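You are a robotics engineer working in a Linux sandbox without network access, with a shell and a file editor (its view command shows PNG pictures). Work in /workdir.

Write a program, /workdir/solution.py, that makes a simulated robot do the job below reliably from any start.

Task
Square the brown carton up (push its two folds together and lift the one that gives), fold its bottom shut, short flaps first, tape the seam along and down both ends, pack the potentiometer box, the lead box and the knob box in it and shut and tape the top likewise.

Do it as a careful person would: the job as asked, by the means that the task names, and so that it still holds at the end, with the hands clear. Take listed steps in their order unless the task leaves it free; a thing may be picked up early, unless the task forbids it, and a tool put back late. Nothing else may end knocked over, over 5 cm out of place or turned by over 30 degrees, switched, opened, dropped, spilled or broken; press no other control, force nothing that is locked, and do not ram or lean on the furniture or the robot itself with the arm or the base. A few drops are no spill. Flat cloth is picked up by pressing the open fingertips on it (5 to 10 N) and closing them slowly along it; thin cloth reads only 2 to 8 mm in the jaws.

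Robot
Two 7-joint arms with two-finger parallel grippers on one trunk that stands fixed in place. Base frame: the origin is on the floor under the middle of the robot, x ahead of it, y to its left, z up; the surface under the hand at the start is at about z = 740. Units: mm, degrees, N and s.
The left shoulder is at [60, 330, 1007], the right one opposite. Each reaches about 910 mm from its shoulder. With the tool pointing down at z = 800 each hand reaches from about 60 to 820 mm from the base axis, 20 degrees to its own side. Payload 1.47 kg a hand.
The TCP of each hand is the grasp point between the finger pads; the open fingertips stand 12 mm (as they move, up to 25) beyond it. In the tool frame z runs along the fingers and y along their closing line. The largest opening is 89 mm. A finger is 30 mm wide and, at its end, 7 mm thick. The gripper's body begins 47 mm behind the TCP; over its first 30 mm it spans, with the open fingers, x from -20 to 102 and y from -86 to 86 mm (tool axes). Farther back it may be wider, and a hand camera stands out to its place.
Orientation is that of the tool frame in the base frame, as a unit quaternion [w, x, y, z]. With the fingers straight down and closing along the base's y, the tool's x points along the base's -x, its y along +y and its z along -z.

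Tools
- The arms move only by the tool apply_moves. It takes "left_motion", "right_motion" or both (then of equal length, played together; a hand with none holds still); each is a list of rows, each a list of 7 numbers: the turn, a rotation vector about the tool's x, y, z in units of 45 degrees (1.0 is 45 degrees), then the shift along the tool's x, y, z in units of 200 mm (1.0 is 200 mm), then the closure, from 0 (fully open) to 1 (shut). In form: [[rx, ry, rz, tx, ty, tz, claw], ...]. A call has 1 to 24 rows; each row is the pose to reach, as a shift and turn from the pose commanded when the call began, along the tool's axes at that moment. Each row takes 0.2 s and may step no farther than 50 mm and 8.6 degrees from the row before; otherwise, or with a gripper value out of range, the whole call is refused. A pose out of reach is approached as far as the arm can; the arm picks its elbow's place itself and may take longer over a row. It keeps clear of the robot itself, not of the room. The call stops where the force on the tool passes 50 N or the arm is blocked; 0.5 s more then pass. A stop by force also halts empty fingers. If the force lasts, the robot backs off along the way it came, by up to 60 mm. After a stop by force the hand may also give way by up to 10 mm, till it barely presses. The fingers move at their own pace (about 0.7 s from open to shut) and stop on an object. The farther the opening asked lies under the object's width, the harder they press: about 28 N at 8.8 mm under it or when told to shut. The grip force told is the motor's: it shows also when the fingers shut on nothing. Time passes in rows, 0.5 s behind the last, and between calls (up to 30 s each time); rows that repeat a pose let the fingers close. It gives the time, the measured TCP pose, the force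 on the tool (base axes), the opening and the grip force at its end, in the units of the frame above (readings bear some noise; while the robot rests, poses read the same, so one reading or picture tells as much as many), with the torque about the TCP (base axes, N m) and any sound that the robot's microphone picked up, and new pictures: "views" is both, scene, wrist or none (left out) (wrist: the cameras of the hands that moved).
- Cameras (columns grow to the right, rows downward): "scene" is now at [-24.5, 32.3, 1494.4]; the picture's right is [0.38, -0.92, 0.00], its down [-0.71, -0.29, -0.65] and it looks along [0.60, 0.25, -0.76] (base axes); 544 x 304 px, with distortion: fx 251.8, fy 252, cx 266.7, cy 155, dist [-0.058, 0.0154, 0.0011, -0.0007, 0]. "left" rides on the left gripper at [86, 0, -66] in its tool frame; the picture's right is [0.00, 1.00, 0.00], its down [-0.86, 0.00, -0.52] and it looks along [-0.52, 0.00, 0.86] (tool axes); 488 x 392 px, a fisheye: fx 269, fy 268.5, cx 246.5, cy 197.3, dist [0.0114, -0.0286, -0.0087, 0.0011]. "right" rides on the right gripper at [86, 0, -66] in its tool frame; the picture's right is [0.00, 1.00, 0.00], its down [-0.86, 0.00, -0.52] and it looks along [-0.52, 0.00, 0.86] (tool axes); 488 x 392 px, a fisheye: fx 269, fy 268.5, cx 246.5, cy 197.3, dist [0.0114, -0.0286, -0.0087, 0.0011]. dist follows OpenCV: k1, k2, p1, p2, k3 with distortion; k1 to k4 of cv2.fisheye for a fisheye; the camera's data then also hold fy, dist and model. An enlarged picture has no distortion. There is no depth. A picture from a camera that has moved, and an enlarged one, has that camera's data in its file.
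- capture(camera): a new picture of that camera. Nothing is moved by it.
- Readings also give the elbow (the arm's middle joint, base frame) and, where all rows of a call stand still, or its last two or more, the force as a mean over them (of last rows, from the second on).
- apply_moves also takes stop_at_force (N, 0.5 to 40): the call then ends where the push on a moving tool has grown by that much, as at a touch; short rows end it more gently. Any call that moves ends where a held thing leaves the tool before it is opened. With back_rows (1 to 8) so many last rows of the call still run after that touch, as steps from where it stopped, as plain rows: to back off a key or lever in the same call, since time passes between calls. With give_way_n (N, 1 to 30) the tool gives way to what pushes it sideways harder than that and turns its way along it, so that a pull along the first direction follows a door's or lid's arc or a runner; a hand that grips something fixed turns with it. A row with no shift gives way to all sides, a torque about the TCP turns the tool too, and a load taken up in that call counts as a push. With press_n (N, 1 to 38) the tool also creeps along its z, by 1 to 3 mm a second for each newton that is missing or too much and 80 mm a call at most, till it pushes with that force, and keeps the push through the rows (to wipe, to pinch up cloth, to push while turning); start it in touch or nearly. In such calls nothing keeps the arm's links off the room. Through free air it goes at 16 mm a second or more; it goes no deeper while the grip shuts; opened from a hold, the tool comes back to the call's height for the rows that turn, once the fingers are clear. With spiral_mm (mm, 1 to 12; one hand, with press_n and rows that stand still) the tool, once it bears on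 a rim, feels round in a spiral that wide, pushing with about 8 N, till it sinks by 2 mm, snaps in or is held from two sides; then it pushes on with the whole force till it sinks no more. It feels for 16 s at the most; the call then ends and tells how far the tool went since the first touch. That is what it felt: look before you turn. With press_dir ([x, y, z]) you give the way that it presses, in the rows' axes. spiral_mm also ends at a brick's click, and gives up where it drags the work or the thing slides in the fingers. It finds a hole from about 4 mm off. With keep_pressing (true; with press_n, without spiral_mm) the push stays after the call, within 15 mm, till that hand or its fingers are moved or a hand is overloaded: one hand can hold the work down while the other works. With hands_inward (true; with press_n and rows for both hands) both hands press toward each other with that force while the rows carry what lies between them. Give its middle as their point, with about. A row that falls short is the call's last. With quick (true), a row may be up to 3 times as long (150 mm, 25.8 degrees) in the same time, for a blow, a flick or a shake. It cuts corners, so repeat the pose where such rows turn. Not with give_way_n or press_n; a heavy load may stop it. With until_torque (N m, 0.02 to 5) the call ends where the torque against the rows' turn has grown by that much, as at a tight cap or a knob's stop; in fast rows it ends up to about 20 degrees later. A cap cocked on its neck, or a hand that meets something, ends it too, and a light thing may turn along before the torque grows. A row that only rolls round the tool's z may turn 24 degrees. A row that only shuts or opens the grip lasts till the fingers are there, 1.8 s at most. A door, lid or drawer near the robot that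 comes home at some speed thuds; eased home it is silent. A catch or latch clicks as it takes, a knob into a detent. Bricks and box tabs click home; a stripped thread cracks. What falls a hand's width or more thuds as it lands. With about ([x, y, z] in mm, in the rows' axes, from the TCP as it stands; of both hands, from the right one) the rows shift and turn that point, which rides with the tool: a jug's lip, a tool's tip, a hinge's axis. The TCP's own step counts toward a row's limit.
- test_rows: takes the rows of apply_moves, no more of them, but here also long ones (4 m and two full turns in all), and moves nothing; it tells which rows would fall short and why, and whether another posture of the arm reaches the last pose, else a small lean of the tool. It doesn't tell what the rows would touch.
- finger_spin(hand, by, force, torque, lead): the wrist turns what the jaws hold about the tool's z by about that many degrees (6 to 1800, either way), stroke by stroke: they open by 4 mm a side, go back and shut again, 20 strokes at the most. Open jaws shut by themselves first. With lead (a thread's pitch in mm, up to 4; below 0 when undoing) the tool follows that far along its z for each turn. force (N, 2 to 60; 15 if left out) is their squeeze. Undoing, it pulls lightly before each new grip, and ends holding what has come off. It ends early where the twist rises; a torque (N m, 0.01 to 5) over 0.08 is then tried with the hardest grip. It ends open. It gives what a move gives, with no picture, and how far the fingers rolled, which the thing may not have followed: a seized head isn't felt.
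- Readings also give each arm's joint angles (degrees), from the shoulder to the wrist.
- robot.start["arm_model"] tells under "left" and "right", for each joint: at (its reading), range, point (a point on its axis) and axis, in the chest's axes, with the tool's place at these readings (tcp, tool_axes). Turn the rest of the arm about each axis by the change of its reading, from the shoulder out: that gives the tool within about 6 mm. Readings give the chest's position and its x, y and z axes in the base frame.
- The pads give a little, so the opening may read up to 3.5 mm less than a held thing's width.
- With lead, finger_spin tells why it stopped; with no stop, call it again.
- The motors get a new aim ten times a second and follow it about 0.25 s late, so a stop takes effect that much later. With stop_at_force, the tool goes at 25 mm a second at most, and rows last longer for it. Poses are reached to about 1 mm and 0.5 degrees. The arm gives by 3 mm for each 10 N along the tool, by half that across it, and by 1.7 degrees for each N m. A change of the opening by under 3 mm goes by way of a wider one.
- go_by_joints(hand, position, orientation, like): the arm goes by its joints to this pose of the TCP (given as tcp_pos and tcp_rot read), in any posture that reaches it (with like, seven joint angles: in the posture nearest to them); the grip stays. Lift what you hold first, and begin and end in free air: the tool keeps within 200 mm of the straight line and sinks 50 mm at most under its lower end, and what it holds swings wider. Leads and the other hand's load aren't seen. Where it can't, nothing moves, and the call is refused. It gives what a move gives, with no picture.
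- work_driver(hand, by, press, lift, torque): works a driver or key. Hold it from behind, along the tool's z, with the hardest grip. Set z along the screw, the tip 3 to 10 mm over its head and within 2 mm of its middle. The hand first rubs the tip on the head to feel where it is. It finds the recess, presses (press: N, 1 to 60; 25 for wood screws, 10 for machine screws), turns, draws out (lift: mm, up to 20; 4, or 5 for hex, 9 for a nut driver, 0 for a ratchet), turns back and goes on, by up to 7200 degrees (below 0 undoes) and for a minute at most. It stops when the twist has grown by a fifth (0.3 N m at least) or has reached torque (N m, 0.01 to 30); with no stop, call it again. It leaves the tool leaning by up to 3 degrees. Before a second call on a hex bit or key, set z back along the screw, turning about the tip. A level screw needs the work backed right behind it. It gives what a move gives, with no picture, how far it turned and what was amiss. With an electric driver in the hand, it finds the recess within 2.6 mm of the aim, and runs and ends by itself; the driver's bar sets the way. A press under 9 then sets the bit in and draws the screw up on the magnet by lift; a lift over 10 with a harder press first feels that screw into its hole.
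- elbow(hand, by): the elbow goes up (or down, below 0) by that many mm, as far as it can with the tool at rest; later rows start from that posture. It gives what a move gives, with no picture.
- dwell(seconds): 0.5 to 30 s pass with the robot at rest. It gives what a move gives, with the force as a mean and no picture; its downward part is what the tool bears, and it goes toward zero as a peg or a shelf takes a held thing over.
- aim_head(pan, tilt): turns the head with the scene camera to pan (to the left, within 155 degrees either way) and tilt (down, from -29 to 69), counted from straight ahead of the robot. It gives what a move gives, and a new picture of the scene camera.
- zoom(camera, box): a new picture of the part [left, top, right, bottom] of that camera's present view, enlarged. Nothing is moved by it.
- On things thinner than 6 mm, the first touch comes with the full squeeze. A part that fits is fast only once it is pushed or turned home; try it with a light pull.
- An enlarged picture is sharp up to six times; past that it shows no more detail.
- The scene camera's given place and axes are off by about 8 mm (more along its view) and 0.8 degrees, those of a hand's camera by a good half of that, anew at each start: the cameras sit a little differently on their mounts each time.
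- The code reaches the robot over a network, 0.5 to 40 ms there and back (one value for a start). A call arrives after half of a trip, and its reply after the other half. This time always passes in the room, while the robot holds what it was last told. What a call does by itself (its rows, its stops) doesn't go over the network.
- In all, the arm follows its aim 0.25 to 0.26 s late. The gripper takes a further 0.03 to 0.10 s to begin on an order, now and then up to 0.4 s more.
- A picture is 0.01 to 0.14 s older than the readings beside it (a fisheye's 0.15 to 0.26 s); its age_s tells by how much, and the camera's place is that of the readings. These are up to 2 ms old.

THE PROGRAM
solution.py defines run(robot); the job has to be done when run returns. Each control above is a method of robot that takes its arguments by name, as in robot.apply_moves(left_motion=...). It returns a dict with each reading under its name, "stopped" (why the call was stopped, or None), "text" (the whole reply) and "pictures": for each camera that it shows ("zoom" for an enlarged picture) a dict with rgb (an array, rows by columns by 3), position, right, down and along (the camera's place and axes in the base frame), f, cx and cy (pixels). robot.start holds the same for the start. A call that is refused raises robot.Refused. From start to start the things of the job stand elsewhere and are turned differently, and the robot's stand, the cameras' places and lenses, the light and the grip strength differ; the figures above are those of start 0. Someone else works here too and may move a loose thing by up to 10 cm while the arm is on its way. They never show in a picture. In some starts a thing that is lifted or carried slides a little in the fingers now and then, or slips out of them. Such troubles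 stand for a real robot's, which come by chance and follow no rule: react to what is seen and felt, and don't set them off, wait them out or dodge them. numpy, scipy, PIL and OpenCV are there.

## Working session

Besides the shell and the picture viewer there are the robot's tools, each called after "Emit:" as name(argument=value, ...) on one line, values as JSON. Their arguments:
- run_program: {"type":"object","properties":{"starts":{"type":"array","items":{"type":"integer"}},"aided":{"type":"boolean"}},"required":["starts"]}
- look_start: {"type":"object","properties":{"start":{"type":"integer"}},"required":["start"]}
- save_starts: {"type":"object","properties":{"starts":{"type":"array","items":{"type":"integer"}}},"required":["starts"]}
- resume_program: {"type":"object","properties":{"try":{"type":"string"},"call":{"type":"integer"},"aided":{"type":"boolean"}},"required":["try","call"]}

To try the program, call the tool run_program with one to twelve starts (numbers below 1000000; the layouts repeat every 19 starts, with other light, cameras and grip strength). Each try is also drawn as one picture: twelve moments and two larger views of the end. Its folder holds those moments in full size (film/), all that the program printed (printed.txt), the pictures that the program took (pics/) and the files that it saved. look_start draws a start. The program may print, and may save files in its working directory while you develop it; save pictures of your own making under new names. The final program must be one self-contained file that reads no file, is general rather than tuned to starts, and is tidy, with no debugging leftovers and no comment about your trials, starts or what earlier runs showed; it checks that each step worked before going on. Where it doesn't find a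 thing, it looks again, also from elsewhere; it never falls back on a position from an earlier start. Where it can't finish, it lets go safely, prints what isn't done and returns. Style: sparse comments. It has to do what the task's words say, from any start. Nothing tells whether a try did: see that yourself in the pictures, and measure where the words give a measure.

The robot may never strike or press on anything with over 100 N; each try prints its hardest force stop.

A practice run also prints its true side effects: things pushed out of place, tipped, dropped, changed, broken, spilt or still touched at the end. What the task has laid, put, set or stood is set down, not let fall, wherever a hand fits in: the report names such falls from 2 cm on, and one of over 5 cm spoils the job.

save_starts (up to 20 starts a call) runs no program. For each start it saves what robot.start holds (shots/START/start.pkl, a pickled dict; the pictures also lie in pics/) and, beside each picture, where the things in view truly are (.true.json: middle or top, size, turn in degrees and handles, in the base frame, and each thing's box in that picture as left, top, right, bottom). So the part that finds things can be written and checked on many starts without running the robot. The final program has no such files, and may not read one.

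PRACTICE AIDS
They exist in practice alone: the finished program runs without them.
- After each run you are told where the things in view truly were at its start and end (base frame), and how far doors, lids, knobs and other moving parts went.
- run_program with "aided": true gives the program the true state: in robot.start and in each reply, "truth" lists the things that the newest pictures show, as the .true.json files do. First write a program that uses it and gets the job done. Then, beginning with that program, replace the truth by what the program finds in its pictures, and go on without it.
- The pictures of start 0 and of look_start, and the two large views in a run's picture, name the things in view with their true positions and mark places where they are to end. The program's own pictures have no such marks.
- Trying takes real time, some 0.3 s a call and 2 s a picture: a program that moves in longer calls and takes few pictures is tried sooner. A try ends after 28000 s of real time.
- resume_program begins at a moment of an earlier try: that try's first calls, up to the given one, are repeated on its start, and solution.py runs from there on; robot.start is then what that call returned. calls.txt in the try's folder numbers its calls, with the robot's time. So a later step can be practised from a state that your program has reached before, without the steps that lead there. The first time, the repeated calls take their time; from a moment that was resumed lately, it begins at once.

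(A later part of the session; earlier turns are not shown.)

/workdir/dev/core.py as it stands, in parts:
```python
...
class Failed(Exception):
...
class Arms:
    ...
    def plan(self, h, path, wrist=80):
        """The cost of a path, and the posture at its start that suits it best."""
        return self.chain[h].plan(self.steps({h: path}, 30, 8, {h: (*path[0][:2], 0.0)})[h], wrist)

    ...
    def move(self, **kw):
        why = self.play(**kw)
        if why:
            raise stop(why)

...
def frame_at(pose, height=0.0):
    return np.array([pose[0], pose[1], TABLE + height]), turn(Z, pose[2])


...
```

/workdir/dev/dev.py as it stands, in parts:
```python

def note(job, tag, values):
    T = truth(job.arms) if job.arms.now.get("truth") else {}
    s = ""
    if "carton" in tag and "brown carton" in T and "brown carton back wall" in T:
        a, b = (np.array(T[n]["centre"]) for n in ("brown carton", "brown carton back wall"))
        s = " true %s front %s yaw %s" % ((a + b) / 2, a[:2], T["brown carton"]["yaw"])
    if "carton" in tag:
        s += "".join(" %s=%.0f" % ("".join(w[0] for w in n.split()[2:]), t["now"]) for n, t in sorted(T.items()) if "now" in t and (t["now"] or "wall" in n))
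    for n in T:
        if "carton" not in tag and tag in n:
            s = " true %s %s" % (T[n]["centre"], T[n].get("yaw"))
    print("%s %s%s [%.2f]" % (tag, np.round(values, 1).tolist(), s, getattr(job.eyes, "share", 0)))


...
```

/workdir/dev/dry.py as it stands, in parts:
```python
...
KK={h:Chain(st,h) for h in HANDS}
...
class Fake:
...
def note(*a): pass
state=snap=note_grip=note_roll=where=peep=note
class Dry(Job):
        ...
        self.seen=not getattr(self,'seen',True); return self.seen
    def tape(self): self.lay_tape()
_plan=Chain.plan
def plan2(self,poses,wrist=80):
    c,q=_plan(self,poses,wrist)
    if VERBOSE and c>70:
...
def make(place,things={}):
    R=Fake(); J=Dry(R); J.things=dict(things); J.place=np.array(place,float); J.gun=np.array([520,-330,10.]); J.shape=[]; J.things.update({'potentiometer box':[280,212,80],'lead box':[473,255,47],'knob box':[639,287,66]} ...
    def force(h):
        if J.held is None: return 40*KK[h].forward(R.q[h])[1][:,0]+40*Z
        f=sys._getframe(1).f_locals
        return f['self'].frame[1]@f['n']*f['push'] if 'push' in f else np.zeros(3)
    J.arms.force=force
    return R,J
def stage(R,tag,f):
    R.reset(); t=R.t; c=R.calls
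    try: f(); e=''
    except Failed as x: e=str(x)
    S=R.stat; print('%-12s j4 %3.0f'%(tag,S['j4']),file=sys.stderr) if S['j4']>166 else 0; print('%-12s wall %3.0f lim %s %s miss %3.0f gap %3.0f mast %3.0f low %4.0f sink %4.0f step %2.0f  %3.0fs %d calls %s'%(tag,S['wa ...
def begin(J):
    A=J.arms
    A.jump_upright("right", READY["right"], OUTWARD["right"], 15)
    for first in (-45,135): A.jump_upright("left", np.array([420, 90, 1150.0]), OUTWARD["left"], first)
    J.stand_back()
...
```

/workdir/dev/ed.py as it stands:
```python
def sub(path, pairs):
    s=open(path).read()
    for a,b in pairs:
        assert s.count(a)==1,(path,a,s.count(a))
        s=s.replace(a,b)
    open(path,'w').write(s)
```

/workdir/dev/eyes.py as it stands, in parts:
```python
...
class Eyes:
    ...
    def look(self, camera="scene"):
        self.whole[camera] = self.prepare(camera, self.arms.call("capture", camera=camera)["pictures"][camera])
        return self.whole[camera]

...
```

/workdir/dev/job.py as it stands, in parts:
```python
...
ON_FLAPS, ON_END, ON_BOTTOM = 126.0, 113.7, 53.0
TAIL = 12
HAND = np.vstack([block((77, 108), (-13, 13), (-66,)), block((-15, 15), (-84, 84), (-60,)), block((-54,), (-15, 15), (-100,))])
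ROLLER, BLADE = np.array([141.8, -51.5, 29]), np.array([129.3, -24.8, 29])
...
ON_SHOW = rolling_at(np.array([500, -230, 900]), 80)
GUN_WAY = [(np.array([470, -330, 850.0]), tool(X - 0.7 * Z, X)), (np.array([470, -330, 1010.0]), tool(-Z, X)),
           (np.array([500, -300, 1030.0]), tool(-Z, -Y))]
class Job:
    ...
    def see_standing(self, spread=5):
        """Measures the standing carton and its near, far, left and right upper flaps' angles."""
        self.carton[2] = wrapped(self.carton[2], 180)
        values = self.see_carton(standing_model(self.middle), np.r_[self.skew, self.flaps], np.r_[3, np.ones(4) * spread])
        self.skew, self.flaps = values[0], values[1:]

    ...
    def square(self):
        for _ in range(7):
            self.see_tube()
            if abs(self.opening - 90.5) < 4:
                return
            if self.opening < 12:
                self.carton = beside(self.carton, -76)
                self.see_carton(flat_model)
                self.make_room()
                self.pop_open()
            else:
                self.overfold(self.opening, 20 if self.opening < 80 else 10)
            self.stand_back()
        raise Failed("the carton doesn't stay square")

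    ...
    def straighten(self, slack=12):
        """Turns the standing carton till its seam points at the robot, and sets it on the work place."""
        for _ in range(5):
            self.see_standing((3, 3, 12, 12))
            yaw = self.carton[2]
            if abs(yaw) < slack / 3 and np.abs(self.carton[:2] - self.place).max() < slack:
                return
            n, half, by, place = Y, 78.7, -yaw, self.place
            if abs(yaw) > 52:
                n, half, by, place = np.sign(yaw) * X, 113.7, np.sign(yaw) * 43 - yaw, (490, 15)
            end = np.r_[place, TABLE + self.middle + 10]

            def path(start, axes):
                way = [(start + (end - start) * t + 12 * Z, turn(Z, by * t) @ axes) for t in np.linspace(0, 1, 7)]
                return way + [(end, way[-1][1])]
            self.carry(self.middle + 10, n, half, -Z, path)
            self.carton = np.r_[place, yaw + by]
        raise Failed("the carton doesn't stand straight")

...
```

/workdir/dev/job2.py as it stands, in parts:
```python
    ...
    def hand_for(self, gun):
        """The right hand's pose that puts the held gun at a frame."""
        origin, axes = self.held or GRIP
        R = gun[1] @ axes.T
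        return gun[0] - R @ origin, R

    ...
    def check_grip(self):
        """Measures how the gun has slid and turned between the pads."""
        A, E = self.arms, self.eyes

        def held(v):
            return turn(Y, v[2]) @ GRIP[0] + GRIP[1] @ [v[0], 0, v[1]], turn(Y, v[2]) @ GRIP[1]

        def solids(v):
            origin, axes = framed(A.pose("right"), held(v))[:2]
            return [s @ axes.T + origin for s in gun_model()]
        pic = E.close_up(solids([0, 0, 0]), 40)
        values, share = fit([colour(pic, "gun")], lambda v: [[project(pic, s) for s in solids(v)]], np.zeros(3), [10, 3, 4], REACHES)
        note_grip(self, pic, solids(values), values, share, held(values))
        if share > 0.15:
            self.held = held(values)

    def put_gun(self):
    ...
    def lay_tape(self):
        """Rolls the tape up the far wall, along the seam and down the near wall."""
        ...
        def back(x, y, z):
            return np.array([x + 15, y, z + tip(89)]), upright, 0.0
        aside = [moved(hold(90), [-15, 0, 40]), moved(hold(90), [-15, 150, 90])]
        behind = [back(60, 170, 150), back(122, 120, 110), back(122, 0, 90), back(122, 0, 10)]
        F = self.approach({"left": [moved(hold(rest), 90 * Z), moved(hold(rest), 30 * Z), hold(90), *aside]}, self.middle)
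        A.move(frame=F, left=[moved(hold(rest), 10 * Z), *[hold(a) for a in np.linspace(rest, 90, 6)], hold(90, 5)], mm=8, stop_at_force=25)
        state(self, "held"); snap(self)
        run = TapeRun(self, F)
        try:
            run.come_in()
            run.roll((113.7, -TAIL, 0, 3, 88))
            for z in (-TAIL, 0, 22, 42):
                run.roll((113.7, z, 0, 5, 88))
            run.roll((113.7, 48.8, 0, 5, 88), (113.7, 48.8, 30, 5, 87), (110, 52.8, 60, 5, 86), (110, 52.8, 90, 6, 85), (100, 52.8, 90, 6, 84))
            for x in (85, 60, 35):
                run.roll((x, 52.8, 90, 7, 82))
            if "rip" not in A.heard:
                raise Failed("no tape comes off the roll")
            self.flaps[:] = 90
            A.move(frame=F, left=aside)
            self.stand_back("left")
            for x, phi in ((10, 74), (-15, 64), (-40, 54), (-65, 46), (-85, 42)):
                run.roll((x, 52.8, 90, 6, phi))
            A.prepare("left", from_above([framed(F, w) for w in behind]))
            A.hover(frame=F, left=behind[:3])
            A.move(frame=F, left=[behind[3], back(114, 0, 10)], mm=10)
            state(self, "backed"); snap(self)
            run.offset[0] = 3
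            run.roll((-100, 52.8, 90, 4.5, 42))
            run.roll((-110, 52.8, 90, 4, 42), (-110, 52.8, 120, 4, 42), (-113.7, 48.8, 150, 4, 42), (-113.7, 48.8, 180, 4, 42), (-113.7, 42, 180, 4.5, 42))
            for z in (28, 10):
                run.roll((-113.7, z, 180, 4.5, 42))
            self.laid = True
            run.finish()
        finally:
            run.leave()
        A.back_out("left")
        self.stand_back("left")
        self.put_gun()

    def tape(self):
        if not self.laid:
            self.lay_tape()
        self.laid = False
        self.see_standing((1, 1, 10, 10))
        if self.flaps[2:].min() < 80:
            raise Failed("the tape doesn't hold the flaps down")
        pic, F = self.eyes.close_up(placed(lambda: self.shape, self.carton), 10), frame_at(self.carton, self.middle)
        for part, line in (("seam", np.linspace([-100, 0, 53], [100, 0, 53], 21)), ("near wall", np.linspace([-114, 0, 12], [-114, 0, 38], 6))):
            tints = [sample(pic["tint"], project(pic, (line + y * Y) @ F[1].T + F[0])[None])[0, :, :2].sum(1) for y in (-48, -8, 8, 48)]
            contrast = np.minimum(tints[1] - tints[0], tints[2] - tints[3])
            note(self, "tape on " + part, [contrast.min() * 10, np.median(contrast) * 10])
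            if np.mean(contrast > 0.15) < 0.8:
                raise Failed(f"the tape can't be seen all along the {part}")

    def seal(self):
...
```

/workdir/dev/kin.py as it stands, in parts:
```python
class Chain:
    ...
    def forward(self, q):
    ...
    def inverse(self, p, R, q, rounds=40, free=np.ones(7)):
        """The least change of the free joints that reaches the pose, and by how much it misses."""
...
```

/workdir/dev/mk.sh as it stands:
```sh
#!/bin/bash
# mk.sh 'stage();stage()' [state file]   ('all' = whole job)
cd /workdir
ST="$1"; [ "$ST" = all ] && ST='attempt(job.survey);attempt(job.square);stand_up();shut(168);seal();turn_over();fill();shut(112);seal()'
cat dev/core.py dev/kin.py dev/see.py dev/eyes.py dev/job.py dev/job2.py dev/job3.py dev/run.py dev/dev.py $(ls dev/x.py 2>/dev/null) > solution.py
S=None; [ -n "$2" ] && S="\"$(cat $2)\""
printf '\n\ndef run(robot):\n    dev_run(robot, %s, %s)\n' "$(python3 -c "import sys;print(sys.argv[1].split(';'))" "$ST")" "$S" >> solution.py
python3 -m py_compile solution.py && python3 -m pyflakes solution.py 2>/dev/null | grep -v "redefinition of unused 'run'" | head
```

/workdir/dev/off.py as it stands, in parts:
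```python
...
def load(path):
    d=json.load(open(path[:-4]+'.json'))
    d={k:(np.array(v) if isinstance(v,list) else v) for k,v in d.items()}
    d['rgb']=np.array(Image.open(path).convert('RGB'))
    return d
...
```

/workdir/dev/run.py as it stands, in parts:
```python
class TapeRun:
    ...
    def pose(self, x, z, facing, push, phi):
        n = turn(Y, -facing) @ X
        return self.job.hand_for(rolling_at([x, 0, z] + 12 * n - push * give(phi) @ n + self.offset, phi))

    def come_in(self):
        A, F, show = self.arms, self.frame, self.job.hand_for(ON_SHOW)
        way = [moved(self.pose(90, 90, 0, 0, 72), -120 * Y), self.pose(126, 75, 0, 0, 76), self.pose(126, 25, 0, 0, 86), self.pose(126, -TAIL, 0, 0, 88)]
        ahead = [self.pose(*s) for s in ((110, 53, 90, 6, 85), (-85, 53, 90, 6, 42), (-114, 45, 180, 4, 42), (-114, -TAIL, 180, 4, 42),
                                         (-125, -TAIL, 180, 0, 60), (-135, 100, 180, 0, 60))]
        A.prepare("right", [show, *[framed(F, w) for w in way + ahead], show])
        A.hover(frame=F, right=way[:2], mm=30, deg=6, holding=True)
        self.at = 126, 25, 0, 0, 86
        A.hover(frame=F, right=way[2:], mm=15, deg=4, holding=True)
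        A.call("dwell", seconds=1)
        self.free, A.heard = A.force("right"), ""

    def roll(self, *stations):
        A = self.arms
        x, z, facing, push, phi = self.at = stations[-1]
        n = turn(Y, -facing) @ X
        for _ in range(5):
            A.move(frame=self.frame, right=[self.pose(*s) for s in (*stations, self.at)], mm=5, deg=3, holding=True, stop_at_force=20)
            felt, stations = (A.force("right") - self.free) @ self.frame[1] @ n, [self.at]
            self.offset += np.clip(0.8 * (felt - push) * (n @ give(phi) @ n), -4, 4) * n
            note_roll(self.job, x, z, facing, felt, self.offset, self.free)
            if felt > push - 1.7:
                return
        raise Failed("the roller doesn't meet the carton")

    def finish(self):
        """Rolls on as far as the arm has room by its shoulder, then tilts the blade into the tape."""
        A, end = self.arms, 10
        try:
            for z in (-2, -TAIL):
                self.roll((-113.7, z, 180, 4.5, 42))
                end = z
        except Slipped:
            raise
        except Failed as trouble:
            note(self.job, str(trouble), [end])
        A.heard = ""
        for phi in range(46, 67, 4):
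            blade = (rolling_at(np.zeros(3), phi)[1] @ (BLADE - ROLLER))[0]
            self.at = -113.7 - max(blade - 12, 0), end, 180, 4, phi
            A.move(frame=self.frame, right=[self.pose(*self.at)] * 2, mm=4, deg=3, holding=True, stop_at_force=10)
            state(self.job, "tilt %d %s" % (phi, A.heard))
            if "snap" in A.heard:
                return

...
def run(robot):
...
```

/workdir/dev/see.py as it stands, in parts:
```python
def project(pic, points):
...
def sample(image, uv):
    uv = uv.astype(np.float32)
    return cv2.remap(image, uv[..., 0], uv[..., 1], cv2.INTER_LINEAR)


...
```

View /tmp/m.png

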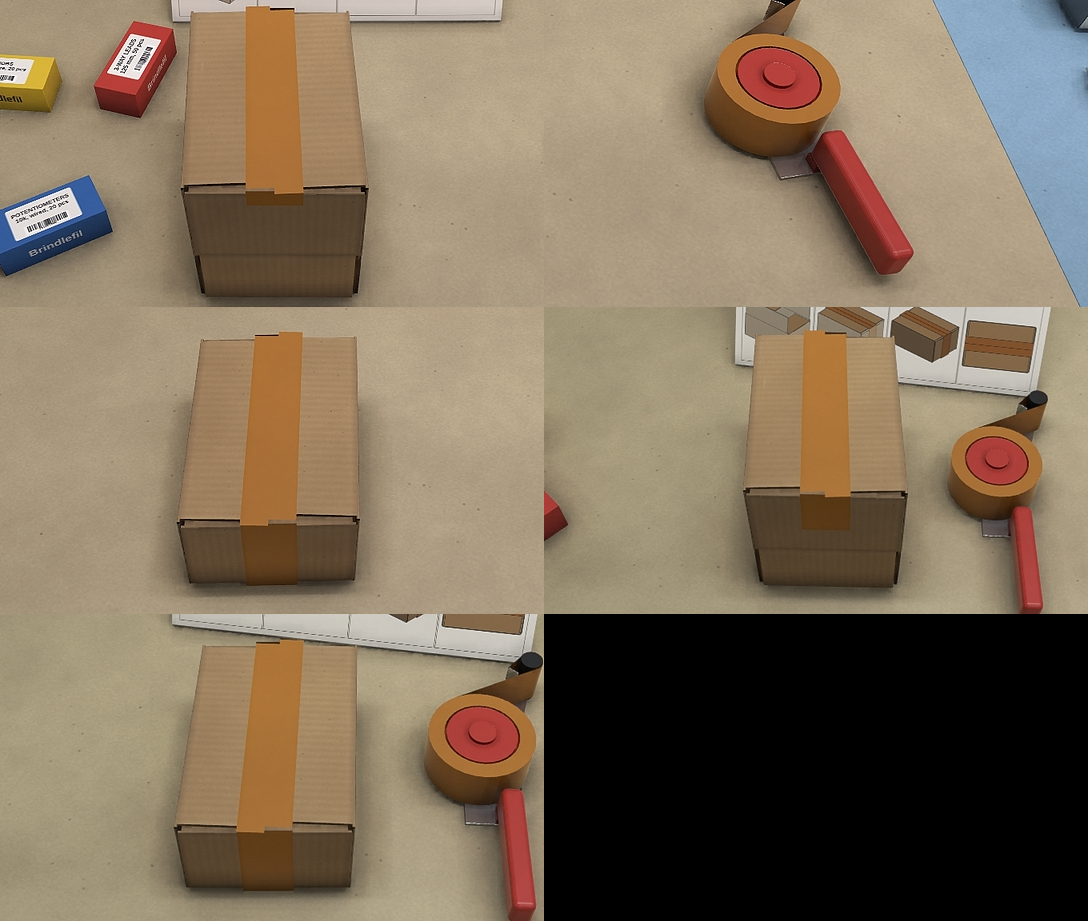

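```bash
cd /workdir; grep -h "roll 114 42\|roll -114 10\|roll -114 42\|in hand" runs/057_start[14]/printed.txt | cut -c1-90; cat > /tmp/e.py <<'E'
exec(open('/workdir/dev/ed.py').read())
sub('dev/job.py',[('TAIL = 12\n','TAIL = 6\n')])
sub('dev/job2.py',[('''            run.roll((113.7, -TAIL, 0, 3, 88))
            for z in (-TAIL, 0, 22, 42):
''','''            run.roll((113.7, TAIL, 0, 3, 88))
            for z in (TAIL, 24, 42):
'''),
('''            run.roll((113.7, 48.8, 0, 5, 88), (113.7, 48.8, 30, 5, 87), (110, 52.8, 60, 5, 86), (110, 52.8, 90, 6, 85), (100, 52.8, 90, 6, 84))
''','''            run.roll((113.7, 48.8, 0, 5, 88), (113.7, 48.8, 30, 5, 87), (110, 52.8, 60, 5, 86), (110, 52.8, 90, 6, 85), (105, 52.8, 90, 6, 84))
'''),
('''            A.move(frame=F, left=[behind[3], back(114, 0, 10)], mm=10)
''','''            begun = self.shows_tape(self.eyes.look("left"), F, [114, 0, 16], [114, 0, 40])
            A.move(frame=F, left=[behind[3], back(114, 0, 10)], mm=10)
'''),
('''            run.offset[0] = 3
            run.roll((-100, 52.8, 90, 4.5, 42))
            run.roll((-110, 52.8, 90, 4, 42), (-110, 52.8, 120, 4, 42), (-113.7, 48.8, 150, 4, 42), (-113.7, 48.8, 180, 4, 42), (-113.7, 42, 180, 4.5, 42))
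            for z in (28, 10):
                run.roll((-113.7, z, 180, 4.5, 42))
            self.laid = True
''','''            run.offset[0] += 3
            run.roll((-100, 52.8, 90, 4.5, 42))
            run.roll((-110, 52.8, 90, 4, 42), (-110, 52.8, 120, 4, 42))
            run.roll((-113.7, 48.8, 150, 4, 42))
            run.roll((-113.7, 48.8, 180, 4, 42), (-113.7, 44, 180, 4, 42))
            for z in (36, 26, 16):
                run.roll((-113.7, z, 180, 4.5, 42))
            self.laid = begun or True
'''),
('''        self.laid = False
        self.see_standing((1, 1, 10, 10))
''','''        begun, self.laid = self.laid, False
        self.see_standing((1, 1, 10, 10))
'''),
('''        for part, line in (("seam", np.linspace([-100, 0, 53], [100, 0, 53], 21)), ("near wall", np.linspace([-114, 0, 12], [-114, 0, 38], 6))):
            tints = [sample(pic["tint"], project(pic, (line + y * Y) @ F[1].T + F[0])[None])[0, :, :2].sum(1) for y in (-48, -8, 8, 48)]
            contrast = np.minimum(tints[1] - tints[0], tints[2] - tints[3])
            note(self, "tape on " + part, [contrast.min() * 10, np.median(contrast) * 10])
            if np.mean(contrast > 0.15) < 0.8:
                raise Failed(f"the tape can't be seen all along the {part}")
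''','''        if not (begun and self.shows_tape(pic, F, [-102, 0, 53], [102, 0, 53]) and self.shows_tape(pic, F, [-114, 0, 16], [-114, 0, 40])):
            raise Failed("the tape can't be seen all along the seam and down both ends")

    def shows_tape(self, pic, frame, start, end):
        """Whether a line on the carton is of a deeper brown than the card on both sides of it."""
        line = np.linspace(start, end, 25)
        tints = [sample(pic["tint"], project(pic, (line + y * Y) @ frame[1].T + frame[0])[None])[0, :, :2].sum(1) for y in (-42, -8, 8, 42)]
        contrast = np.minimum(tints[1] - tints[0], tints[2] - tints[3])
        note_tape(self, pic, frame, line, contrast)
        return np.mean(contrast > 0.15) > 0.85
'''),
('''        if share > 0.15:
            self.held = held(values)''','''        if share > 0.15:
            # the plate hides the root of the handle, which draws the fit towards the nose
            self.held = held(values - [3.4, 0, 0])''')])
sub('dev/run.py',[('self.pose(126, 25, 0, 0, 86), self.pose(126, -TAIL, 0, 0, 88)]','self.pose(126, 35, 0, 0, 86), self.pose(126, TAIL, 0, 0, 88)]'),
('''(-114, -TAIL, 180, 4, 42),
                                         (-125, -TAIL, 180, 0, 60)''','''(-114, TAIL, 180, 4, 42),
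                                         (-125, TAIL, 180, 0, 60)'''),
('self.at = 126, 25, 0, 0, 86','self.at = 126, 35, 0, 0, 86'),
('''        for _ in range(5):
            A.move(frame=self.frame''','''        for _ in range(7):
            A.move(frame=self.frame'''),
('if felt > push - 1.7:','if push - 1.7 < felt < push + 3:'),
('''        A, end = self.arms, 10
        try:
            for z in (-2, -TAIL):
                self.roll((-113.7, z, 180, 4.5, 42))
                end = z
        except Slipped:
            raise
        except Failed as trouble:
            note(self.job, str(trouble), [end])
''','''        A, end = self.arms, TAIL
        try:
            self.roll((-113.7, end, 180, 4.5, 42))
        except Slipped:
            raise
        except Failed:
            end += 10
''')])
sub('dev/dev.py',[('''

def note(job, tag, values):''','''

import builtins
LOG = open("log.txt", "w", buffering=1)


def print(*a):
    builtins.print(*a, file=LOG)
    if str(a[0]).startswith(("Trouble", "FAILED", "== end", "The ")):
        builtins.print(" ".join(map(str, a))[:150])


def note_tape(job, pic, frame, line, contrast):
    print("tape at", line[0], "min %.2f med %.2f share %.2f" % (contrast.min(), np.median(contrast), np.mean(contrast > 0.15)))
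    im = pic["rgb"].copy()
    for y in (-42, -8, 8, 42):
        for u, v in project(pic, (line[::4] + y * Y) @ frame[1].T + frame[0]):
            cv2.circle(im, (int(u), int(v)), 0, (0, 255, 0))
    cv2.imwrite("tape_%03d_%d.png" % (job.count[0], line[0][0]), im[..., ::-1])


def note(job, tag, values):''')])
sub('dev/dry.py',[('state=snap=note_grip','state=snap=note_tape=note_grip'),('''    def tape(self): self.lay_tape()
''','''    def tape(self): self.lay_tape()
    def shows_tape(self,*a): return True
    def see_gun(self): return self.things.get('tape gun',self.gun),False
'''),('R=Fake(); J=Dry(R);','R=Fake(); J=Dry(R); J.eyes.look=lambda *a:0;')])
E
python3 /tmp/e.py; python3 dev/dry.py 3 '[(515,35),(490,25)]' 2>&1 | grep -i "tape\|place\|Error\|line"; dev/mk.sh all
```

```text
in hand [ 3.9 -1.6 -1.2] 0.32 centre err [-3.4 -0.1  1.8] handle [-96.8 -17.2  30.9]
    roll 114 42 felt 5.2 off [-5.6  0. ] F [ 5  1 -1] L [-4  1  9] rip
    roll -114 42 felt 9.0 off [-1.  -1.7] F [-9  1  8] L [ 4  0 -1] 
    roll -114 10 felt 4.2 off [ 2.2 -1.7] F [-4  1  1] L [2 0 0] 
in hand [ 3.  -1.6 -1.4] 0.31 centre err [-3.2  0.7  1.7] handle [-96.6 -16.2  30.8]
    roll 114 42 felt 5.7 off [-0.7  0. ] F [ 6  0 -1] L [-3  0  6] rip
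    roll -114 42 felt 2.3 off [ 5.2 -2.4] F [-2  1  0] L [2 0 0] 
    roll -114 42 felt 3.3 off [ 6.3 -2.4] F [-3 -1 -1] L [4 0 0] 
    roll -114 10 felt 5.3 off [ 6.2 -2.4] F [-5 -1 -1] L [ 5 -1  0] rip
in hand [ 5.3 -0.9 -1.9] 0.32 centre err [-3.6  0.1  1.2] handle [-97.2 -16.4  30.6]
    roll 114 42 felt 5.6 off [0.6 0. ] F [6 2 1] L [-1  0  7] rip
    roll -114 42 felt 3.5 off [ 4.  -3.1] F [-4  0  0] L [ 2 -1  0] rip
    roll -114 10 felt 3.3 off [ 6.4 -3.1] F [-3  1  1] L [ 2 -1  0] rip
in hand [ 5.8 -2.3 -1.5] 0.31 centre err [-5.3  0.2  2. ] handle [-98.8 -16.4  31.6]
    roll 114 42 felt 4.5 off [-3.  0.] F [ 4 -1 -1] L [-1  0  8] rip
    roll -114 42 felt 3.7 off [ 3.8 -3. ] F [-4  0 -1] L [2 1 0] rip
    roll -114 10 felt 4.4 off [ 5. -3.] F [-4  1 -1] L [5 1 0] rip
in hand [ 7.8 -0.8 -3.1] 0.30 centre err [-5.   0.7  1.6] handle [-98.5 -16.5  31.1]
    roll 114 42 felt 4.4 off [-1.3  0. ] F [4 0 1] L [-2  0  9] rip
    roll -114 42 felt 2.1 off [ 5.3 -2.5] F [-2 -1  0] L [ 2 -1 -1] rip
    roll -114 42 felt 3.4 off [ 6.4 -2.5] F [-3  0  0] L [3 0 1] 
    roll -114 10 felt 2.3 off [ 8.2 -2.5] F [-2 -1  0] L [3 0 0] 
    roll -114 10 felt 4.4 off [ 8.3 -2.5] F [-4 -1  1] L [2 0 0] rip
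tape         j4 173
tape         j4 173
tape         j4 173
tape         j4 175
place (515, 35)
tape         wall 443 lim 111 503 miss   1 gap  61 mast 151 low  891 sink  893 step 35  120s 55 calls 
tape         wall 451 lim 106 503 miss   1 gap  61 mast 147 low  891 sink  893 step 35  120s 55 calls 
place (490, 25)
tape         wall 438 lim 105 503 miss   1 gap  55 mast 149 low  891 sink  893 step 35  120s 55 calls 
tape         wall 438 lim 101 503 miss   1 gap  61 mast 153 low  891 sink  893 step 35  120s 55 calls 
```

```bash
cd /workdir; cat > /tmp/d.py <<'E'
import sys; sys.argv=['x','3','[]']
exec(open('/workdir/dev/dry.py').read().split("if __name__")[0])
print(KK['right'].lo,KK['right'].hi)
import traceback
oc=Fake.check
def chk(s,hs,jump=False):
    if 'right' in hs:
        n=[f.name for f in traceback.extract_stack() if f.filename=='<string>' and f.name in('grip_gun','pick_gun','come_in','roll','finish','leave','put_gun','release_gun')]
        k=n[-1] if n else '-'; q=s.q['right']; o=rec.setdefault(k,[0,0,999]); o[0]=max(o[0],round(q[3])); o[1]=max(o[1],round(abs(q[4])))
        P=KK['right'].forward(q)[2]; o[2]=min(o[2],round(np.linalg.norm(P[4]-P[1])))
    oc(s,hs,jump)
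Fake.check=chk
for way in ([850,1010,1030],[850,1080,1080]):
  for gun in ([447,-374,10],[509,-178,-2],[547,-374,10],[430,-250,-15]):
    for w,z in zip(GUN_WAY,way): w[0][2]=z
    R,J=make((515,35)); rec={}; begin(J); J.gun=np.array(gun,float); J.carton=np.array([515,35,0.]); J.flaps=np.array([90,90,45,45.])
    stage(R,'tape',J.seal); print(way,gun,rec)
E
python3 /tmp/d.py 2>&1 | grep -v "^tape  *j4"
```

```text
[-175. -116. -175.   -3. -175.  -95. -175.] [175. 118. 175. 181. 175. 178. 175.]
tape         wall 443 lim 111 405 miss   1 gap  61 mast 151 low  872 sink  884 step 47  120s 55 calls 
[850, 1010, 1030] [447, -374, 10] {'-': [100, 2, 509], 'grip_gun': [175, 82, 163], 'pick_gun': [176, 55, 160], 'come_in': [118, 53, 442], 'roll': [164, 65, 224], 'finish': [163, 65, 228], 'leave': [159, 63, 247], 'put_gun': [174, 62, 171], 'release_gun': [173, 82, 175]}
tape         wall 443 lim 111 408 miss   1 gap  61 mast 151 low  872 sink  893 step 18  121s 55 calls 
[850, 1010, 1030] [509, -178, -2] {'-': [100, 2, 509], 'grip_gun': [163, 69, 229], 'pick_gun': [172, 48, 182], 'come_in': [118, 45, 442], 'roll': [164, 65, 224], 'finish': [163, 65, 228], 'leave': [159, 63, 247], 'put_gun': [173, 52, 177], 'release_gun': [163, 78, 227]}
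tape         wall 443 lim 111 408 miss   1 gap  61 mast 151 low  872 sink  893 step 18  120s 55 calls 
[850, 1010, 1030] [547, -374, 10] {'-': [100, 2, 509], 'grip_gun': [159, 64, 246], 'pick_gun': [172, 44, 182], 'come_in': [118, 45, 442], 'roll': [164, 65, 224], 'finish': [163, 65, 228], 'leave': [159, 63, 247], 'put_gun': [173, 49, 177], 'release_gun': [159, 73, 247]}
tape         wall 443 lim 111 604 miss   1 gap  61 mast 151 low  872 sink  873 step 52  121s 55 calls 
[850, 1010, 1030] [430, -250, -15] {'-': [100, 2, 509], 'grip_gun': [172, 102, 179], 'pick_gun': [175, 67, 163], 'come_in': [119, 45, 436], 'roll': [164, 65, 224], 'finish': [163, 65, 228], 'leave': [159, 63, 247], 'put_gun': [174, 71, 170], 'release_gun': [171, 89, 184]}
tape         wall 443 lim 111 405 miss   1 gap  61 mast 151 low  872 sink  884 step 51  120s 55 calls 
[850, 1080, 1080] [447, -374, 10] {'-': [100, 2, 509], 'grip_gun': [175, 82, 163], 'pick_gun': [176, 55, 160], 'come_in': [118, 53, 442], 'roll': [164, 65, 224], 'finish': [163, 65, 228], 'leave': [159, 63, 247], 'put_gun': [174, 55, 169], 'release_gun': [173, 82, 174]}
tape         wall 443 lim 111 408 miss   1 gap  61 mast 151 low  872 sink  893 step 21  121s 55 calls 
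[850, 1080, 1080] [509, -178, -2] {'-': [100, 2, 509], 'grip_gun': [163, 69, 229], 'pick_gun': [172, 48, 182], 'come_in': [118, 45, 442], 'roll': [164, 65, 224], 'finish': [163, 65, 228], 'leave': [159, 63, 247], 'put_gun': [173, 52, 176], 'release_gun': [163, 78, 227]}
tape         wall 443 lim 111 408 miss   1 gap  61 mast 151 low  872 sink  893 step 21  120s 55 calls 
[850, 1080, 1080] [547, -374, 10] {'-': [100, 2, 509], 'grip_gun': [159, 64, 246], 'pick_gun': [172, 44, 182], 'come_in': [118, 45, 442], 'roll': [164, 65, 224], 'finish': [163, 65, 228], 'leave': [159, 63, 247], 'put_gun': [173, 49, 176], 'release_gun': [159, 73, 247]}
tape         wall 443 lim 111 405 miss   1 gap  61 mast 151 low  872 sink  875 step 56  121s 55 calls 
[850, 1080, 1080] [430, -250, -15] {'-': [100, 2, 509], 'grip_gun': [172, 102, 179], 'pick_gun': [175, 67, 163], 'come_in': [119, 45, 436], 'roll': [164, 65, 224], 'finish': [163, 65, 228], 'leave': [159, 63, 247], 'put_gun': [174, 72, 168], 'release_gun': [172, 90, 183]}
```

```bash
cd /workdir; cat > /tmp/d2.py <<'E'
import sys; sys.argv=['x','3','[]']
exec(open('/workdir/dev/dry.py').read().split("if __name__")[0])
for s in range(19):
    g=None
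    for f in glob.glob('/workdir/shots/%d/pics/*.true.json'%s):
        t=json.load(open(f)); t=t.get('things',t) if isinstance(t,dict) else t
        for x in t:
            if 'gun' in x['name']: g=x
    if not g: print(s,'-'); continue
    R,J=make((515,35)); gun=np.r_[g['centre'][:2],g['yaw']]
    p,Q=J.hand_for(frame_at(gun))
    c,q=J.arms.plan("right", [(p + 120 * Z, Q), (p, Q), (p + 70 * Z, Q), *GUN_WAY, J.hand_for(ON_SHOW)], wrist=-50)
    q2=KK['right'].inverse(p,Q,q)[0] if q is not None else None
    print(s,gun,'%.0f'%c,q2)
E
python3 /tmp/d2.py
```

```text
0 [ 521. -255.   25.] 101 [ -7.  31.  -8. 160. -37. -59.  -4.]
1 [ 547. -374.   10.] 100 [-17.  32. -11. 156. -37. -57.   0.]
2 -
3 [ 447. -374.   10.] 133 [  1.  41. -36. 169. -44. -81.   1.]
4 [ 509. -178.   -2.] 101 [ 27.  31.  13. 159.  40. -60.   2.]
5 [ 487. -413.   10.] 101 [-28.  32. -15. 161. -49. -62.  -5.]
6 -
7 -
8 [ 505. -340.   -9.] 130 [ 12.  32.  -7. 169.   9. -67.   9.]
9 [ 591. -337.   24.] 101 [-19.  35. -10. 141. -57. -50.   9.]
10 [ 647. -374.   10.] 100 [-20.  36.  -1. 139. -35. -44.   5.]
11 [ 571. -369.    0.] 99 [-10.  31.  -4. 157. -14. -56.   0.]
12 [ 537. -296.   36.] 86 [  86.  -63. -121.  138. -124.    2.   32.]
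13 [ 429. -372.   22.] 107 [  49.  -64. -123.  157. -131.    6.   23.]
14 -
15 [ 527. -421.   20.] 101 [-32.  35. -14. 145. -67. -55.   6.]
16 -
17 [ 497. -324.   10.] 109 [-19.  31.   1. 168. -23. -65. -10.]
18 -
```

```bash
cd /workdir; for r in 057_start1 057_start4; do stat -c '%y %n' runs/$r/pics/000_scene.png runs/$r/state_1_square.txt runs/$r/state_end.txt runs/$r/film.png; done; nproc; free -g | head -2
```

```text
1970-01-01 00:00:00.000000000 +0000 runs/057_start1/pics/000_scene.png
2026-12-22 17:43:37.085758969 +0000 runs/057_start1/state_1_square.txt
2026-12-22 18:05:01.560690158 +0000 runs/057_start1/state_end.txt
1970-01-01 00:00:00.000000000 +0000 runs/057_start1/film.png
1970-01-01 00:00:00.000000000 +0000 runs/057_start4/pics/000_scene.png
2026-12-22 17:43:41.665758764 +0000 runs/057_start4/state_1_square.txt
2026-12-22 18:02:13.415672315 +0000 runs/057_start4/state_end.txt
1970-01-01 00:00:00.000000000 +0000 runs/057_start4/film.png
2
               total        used        free      shared  buff/cache   available
Mem:               3           0           3           0           0           3
```

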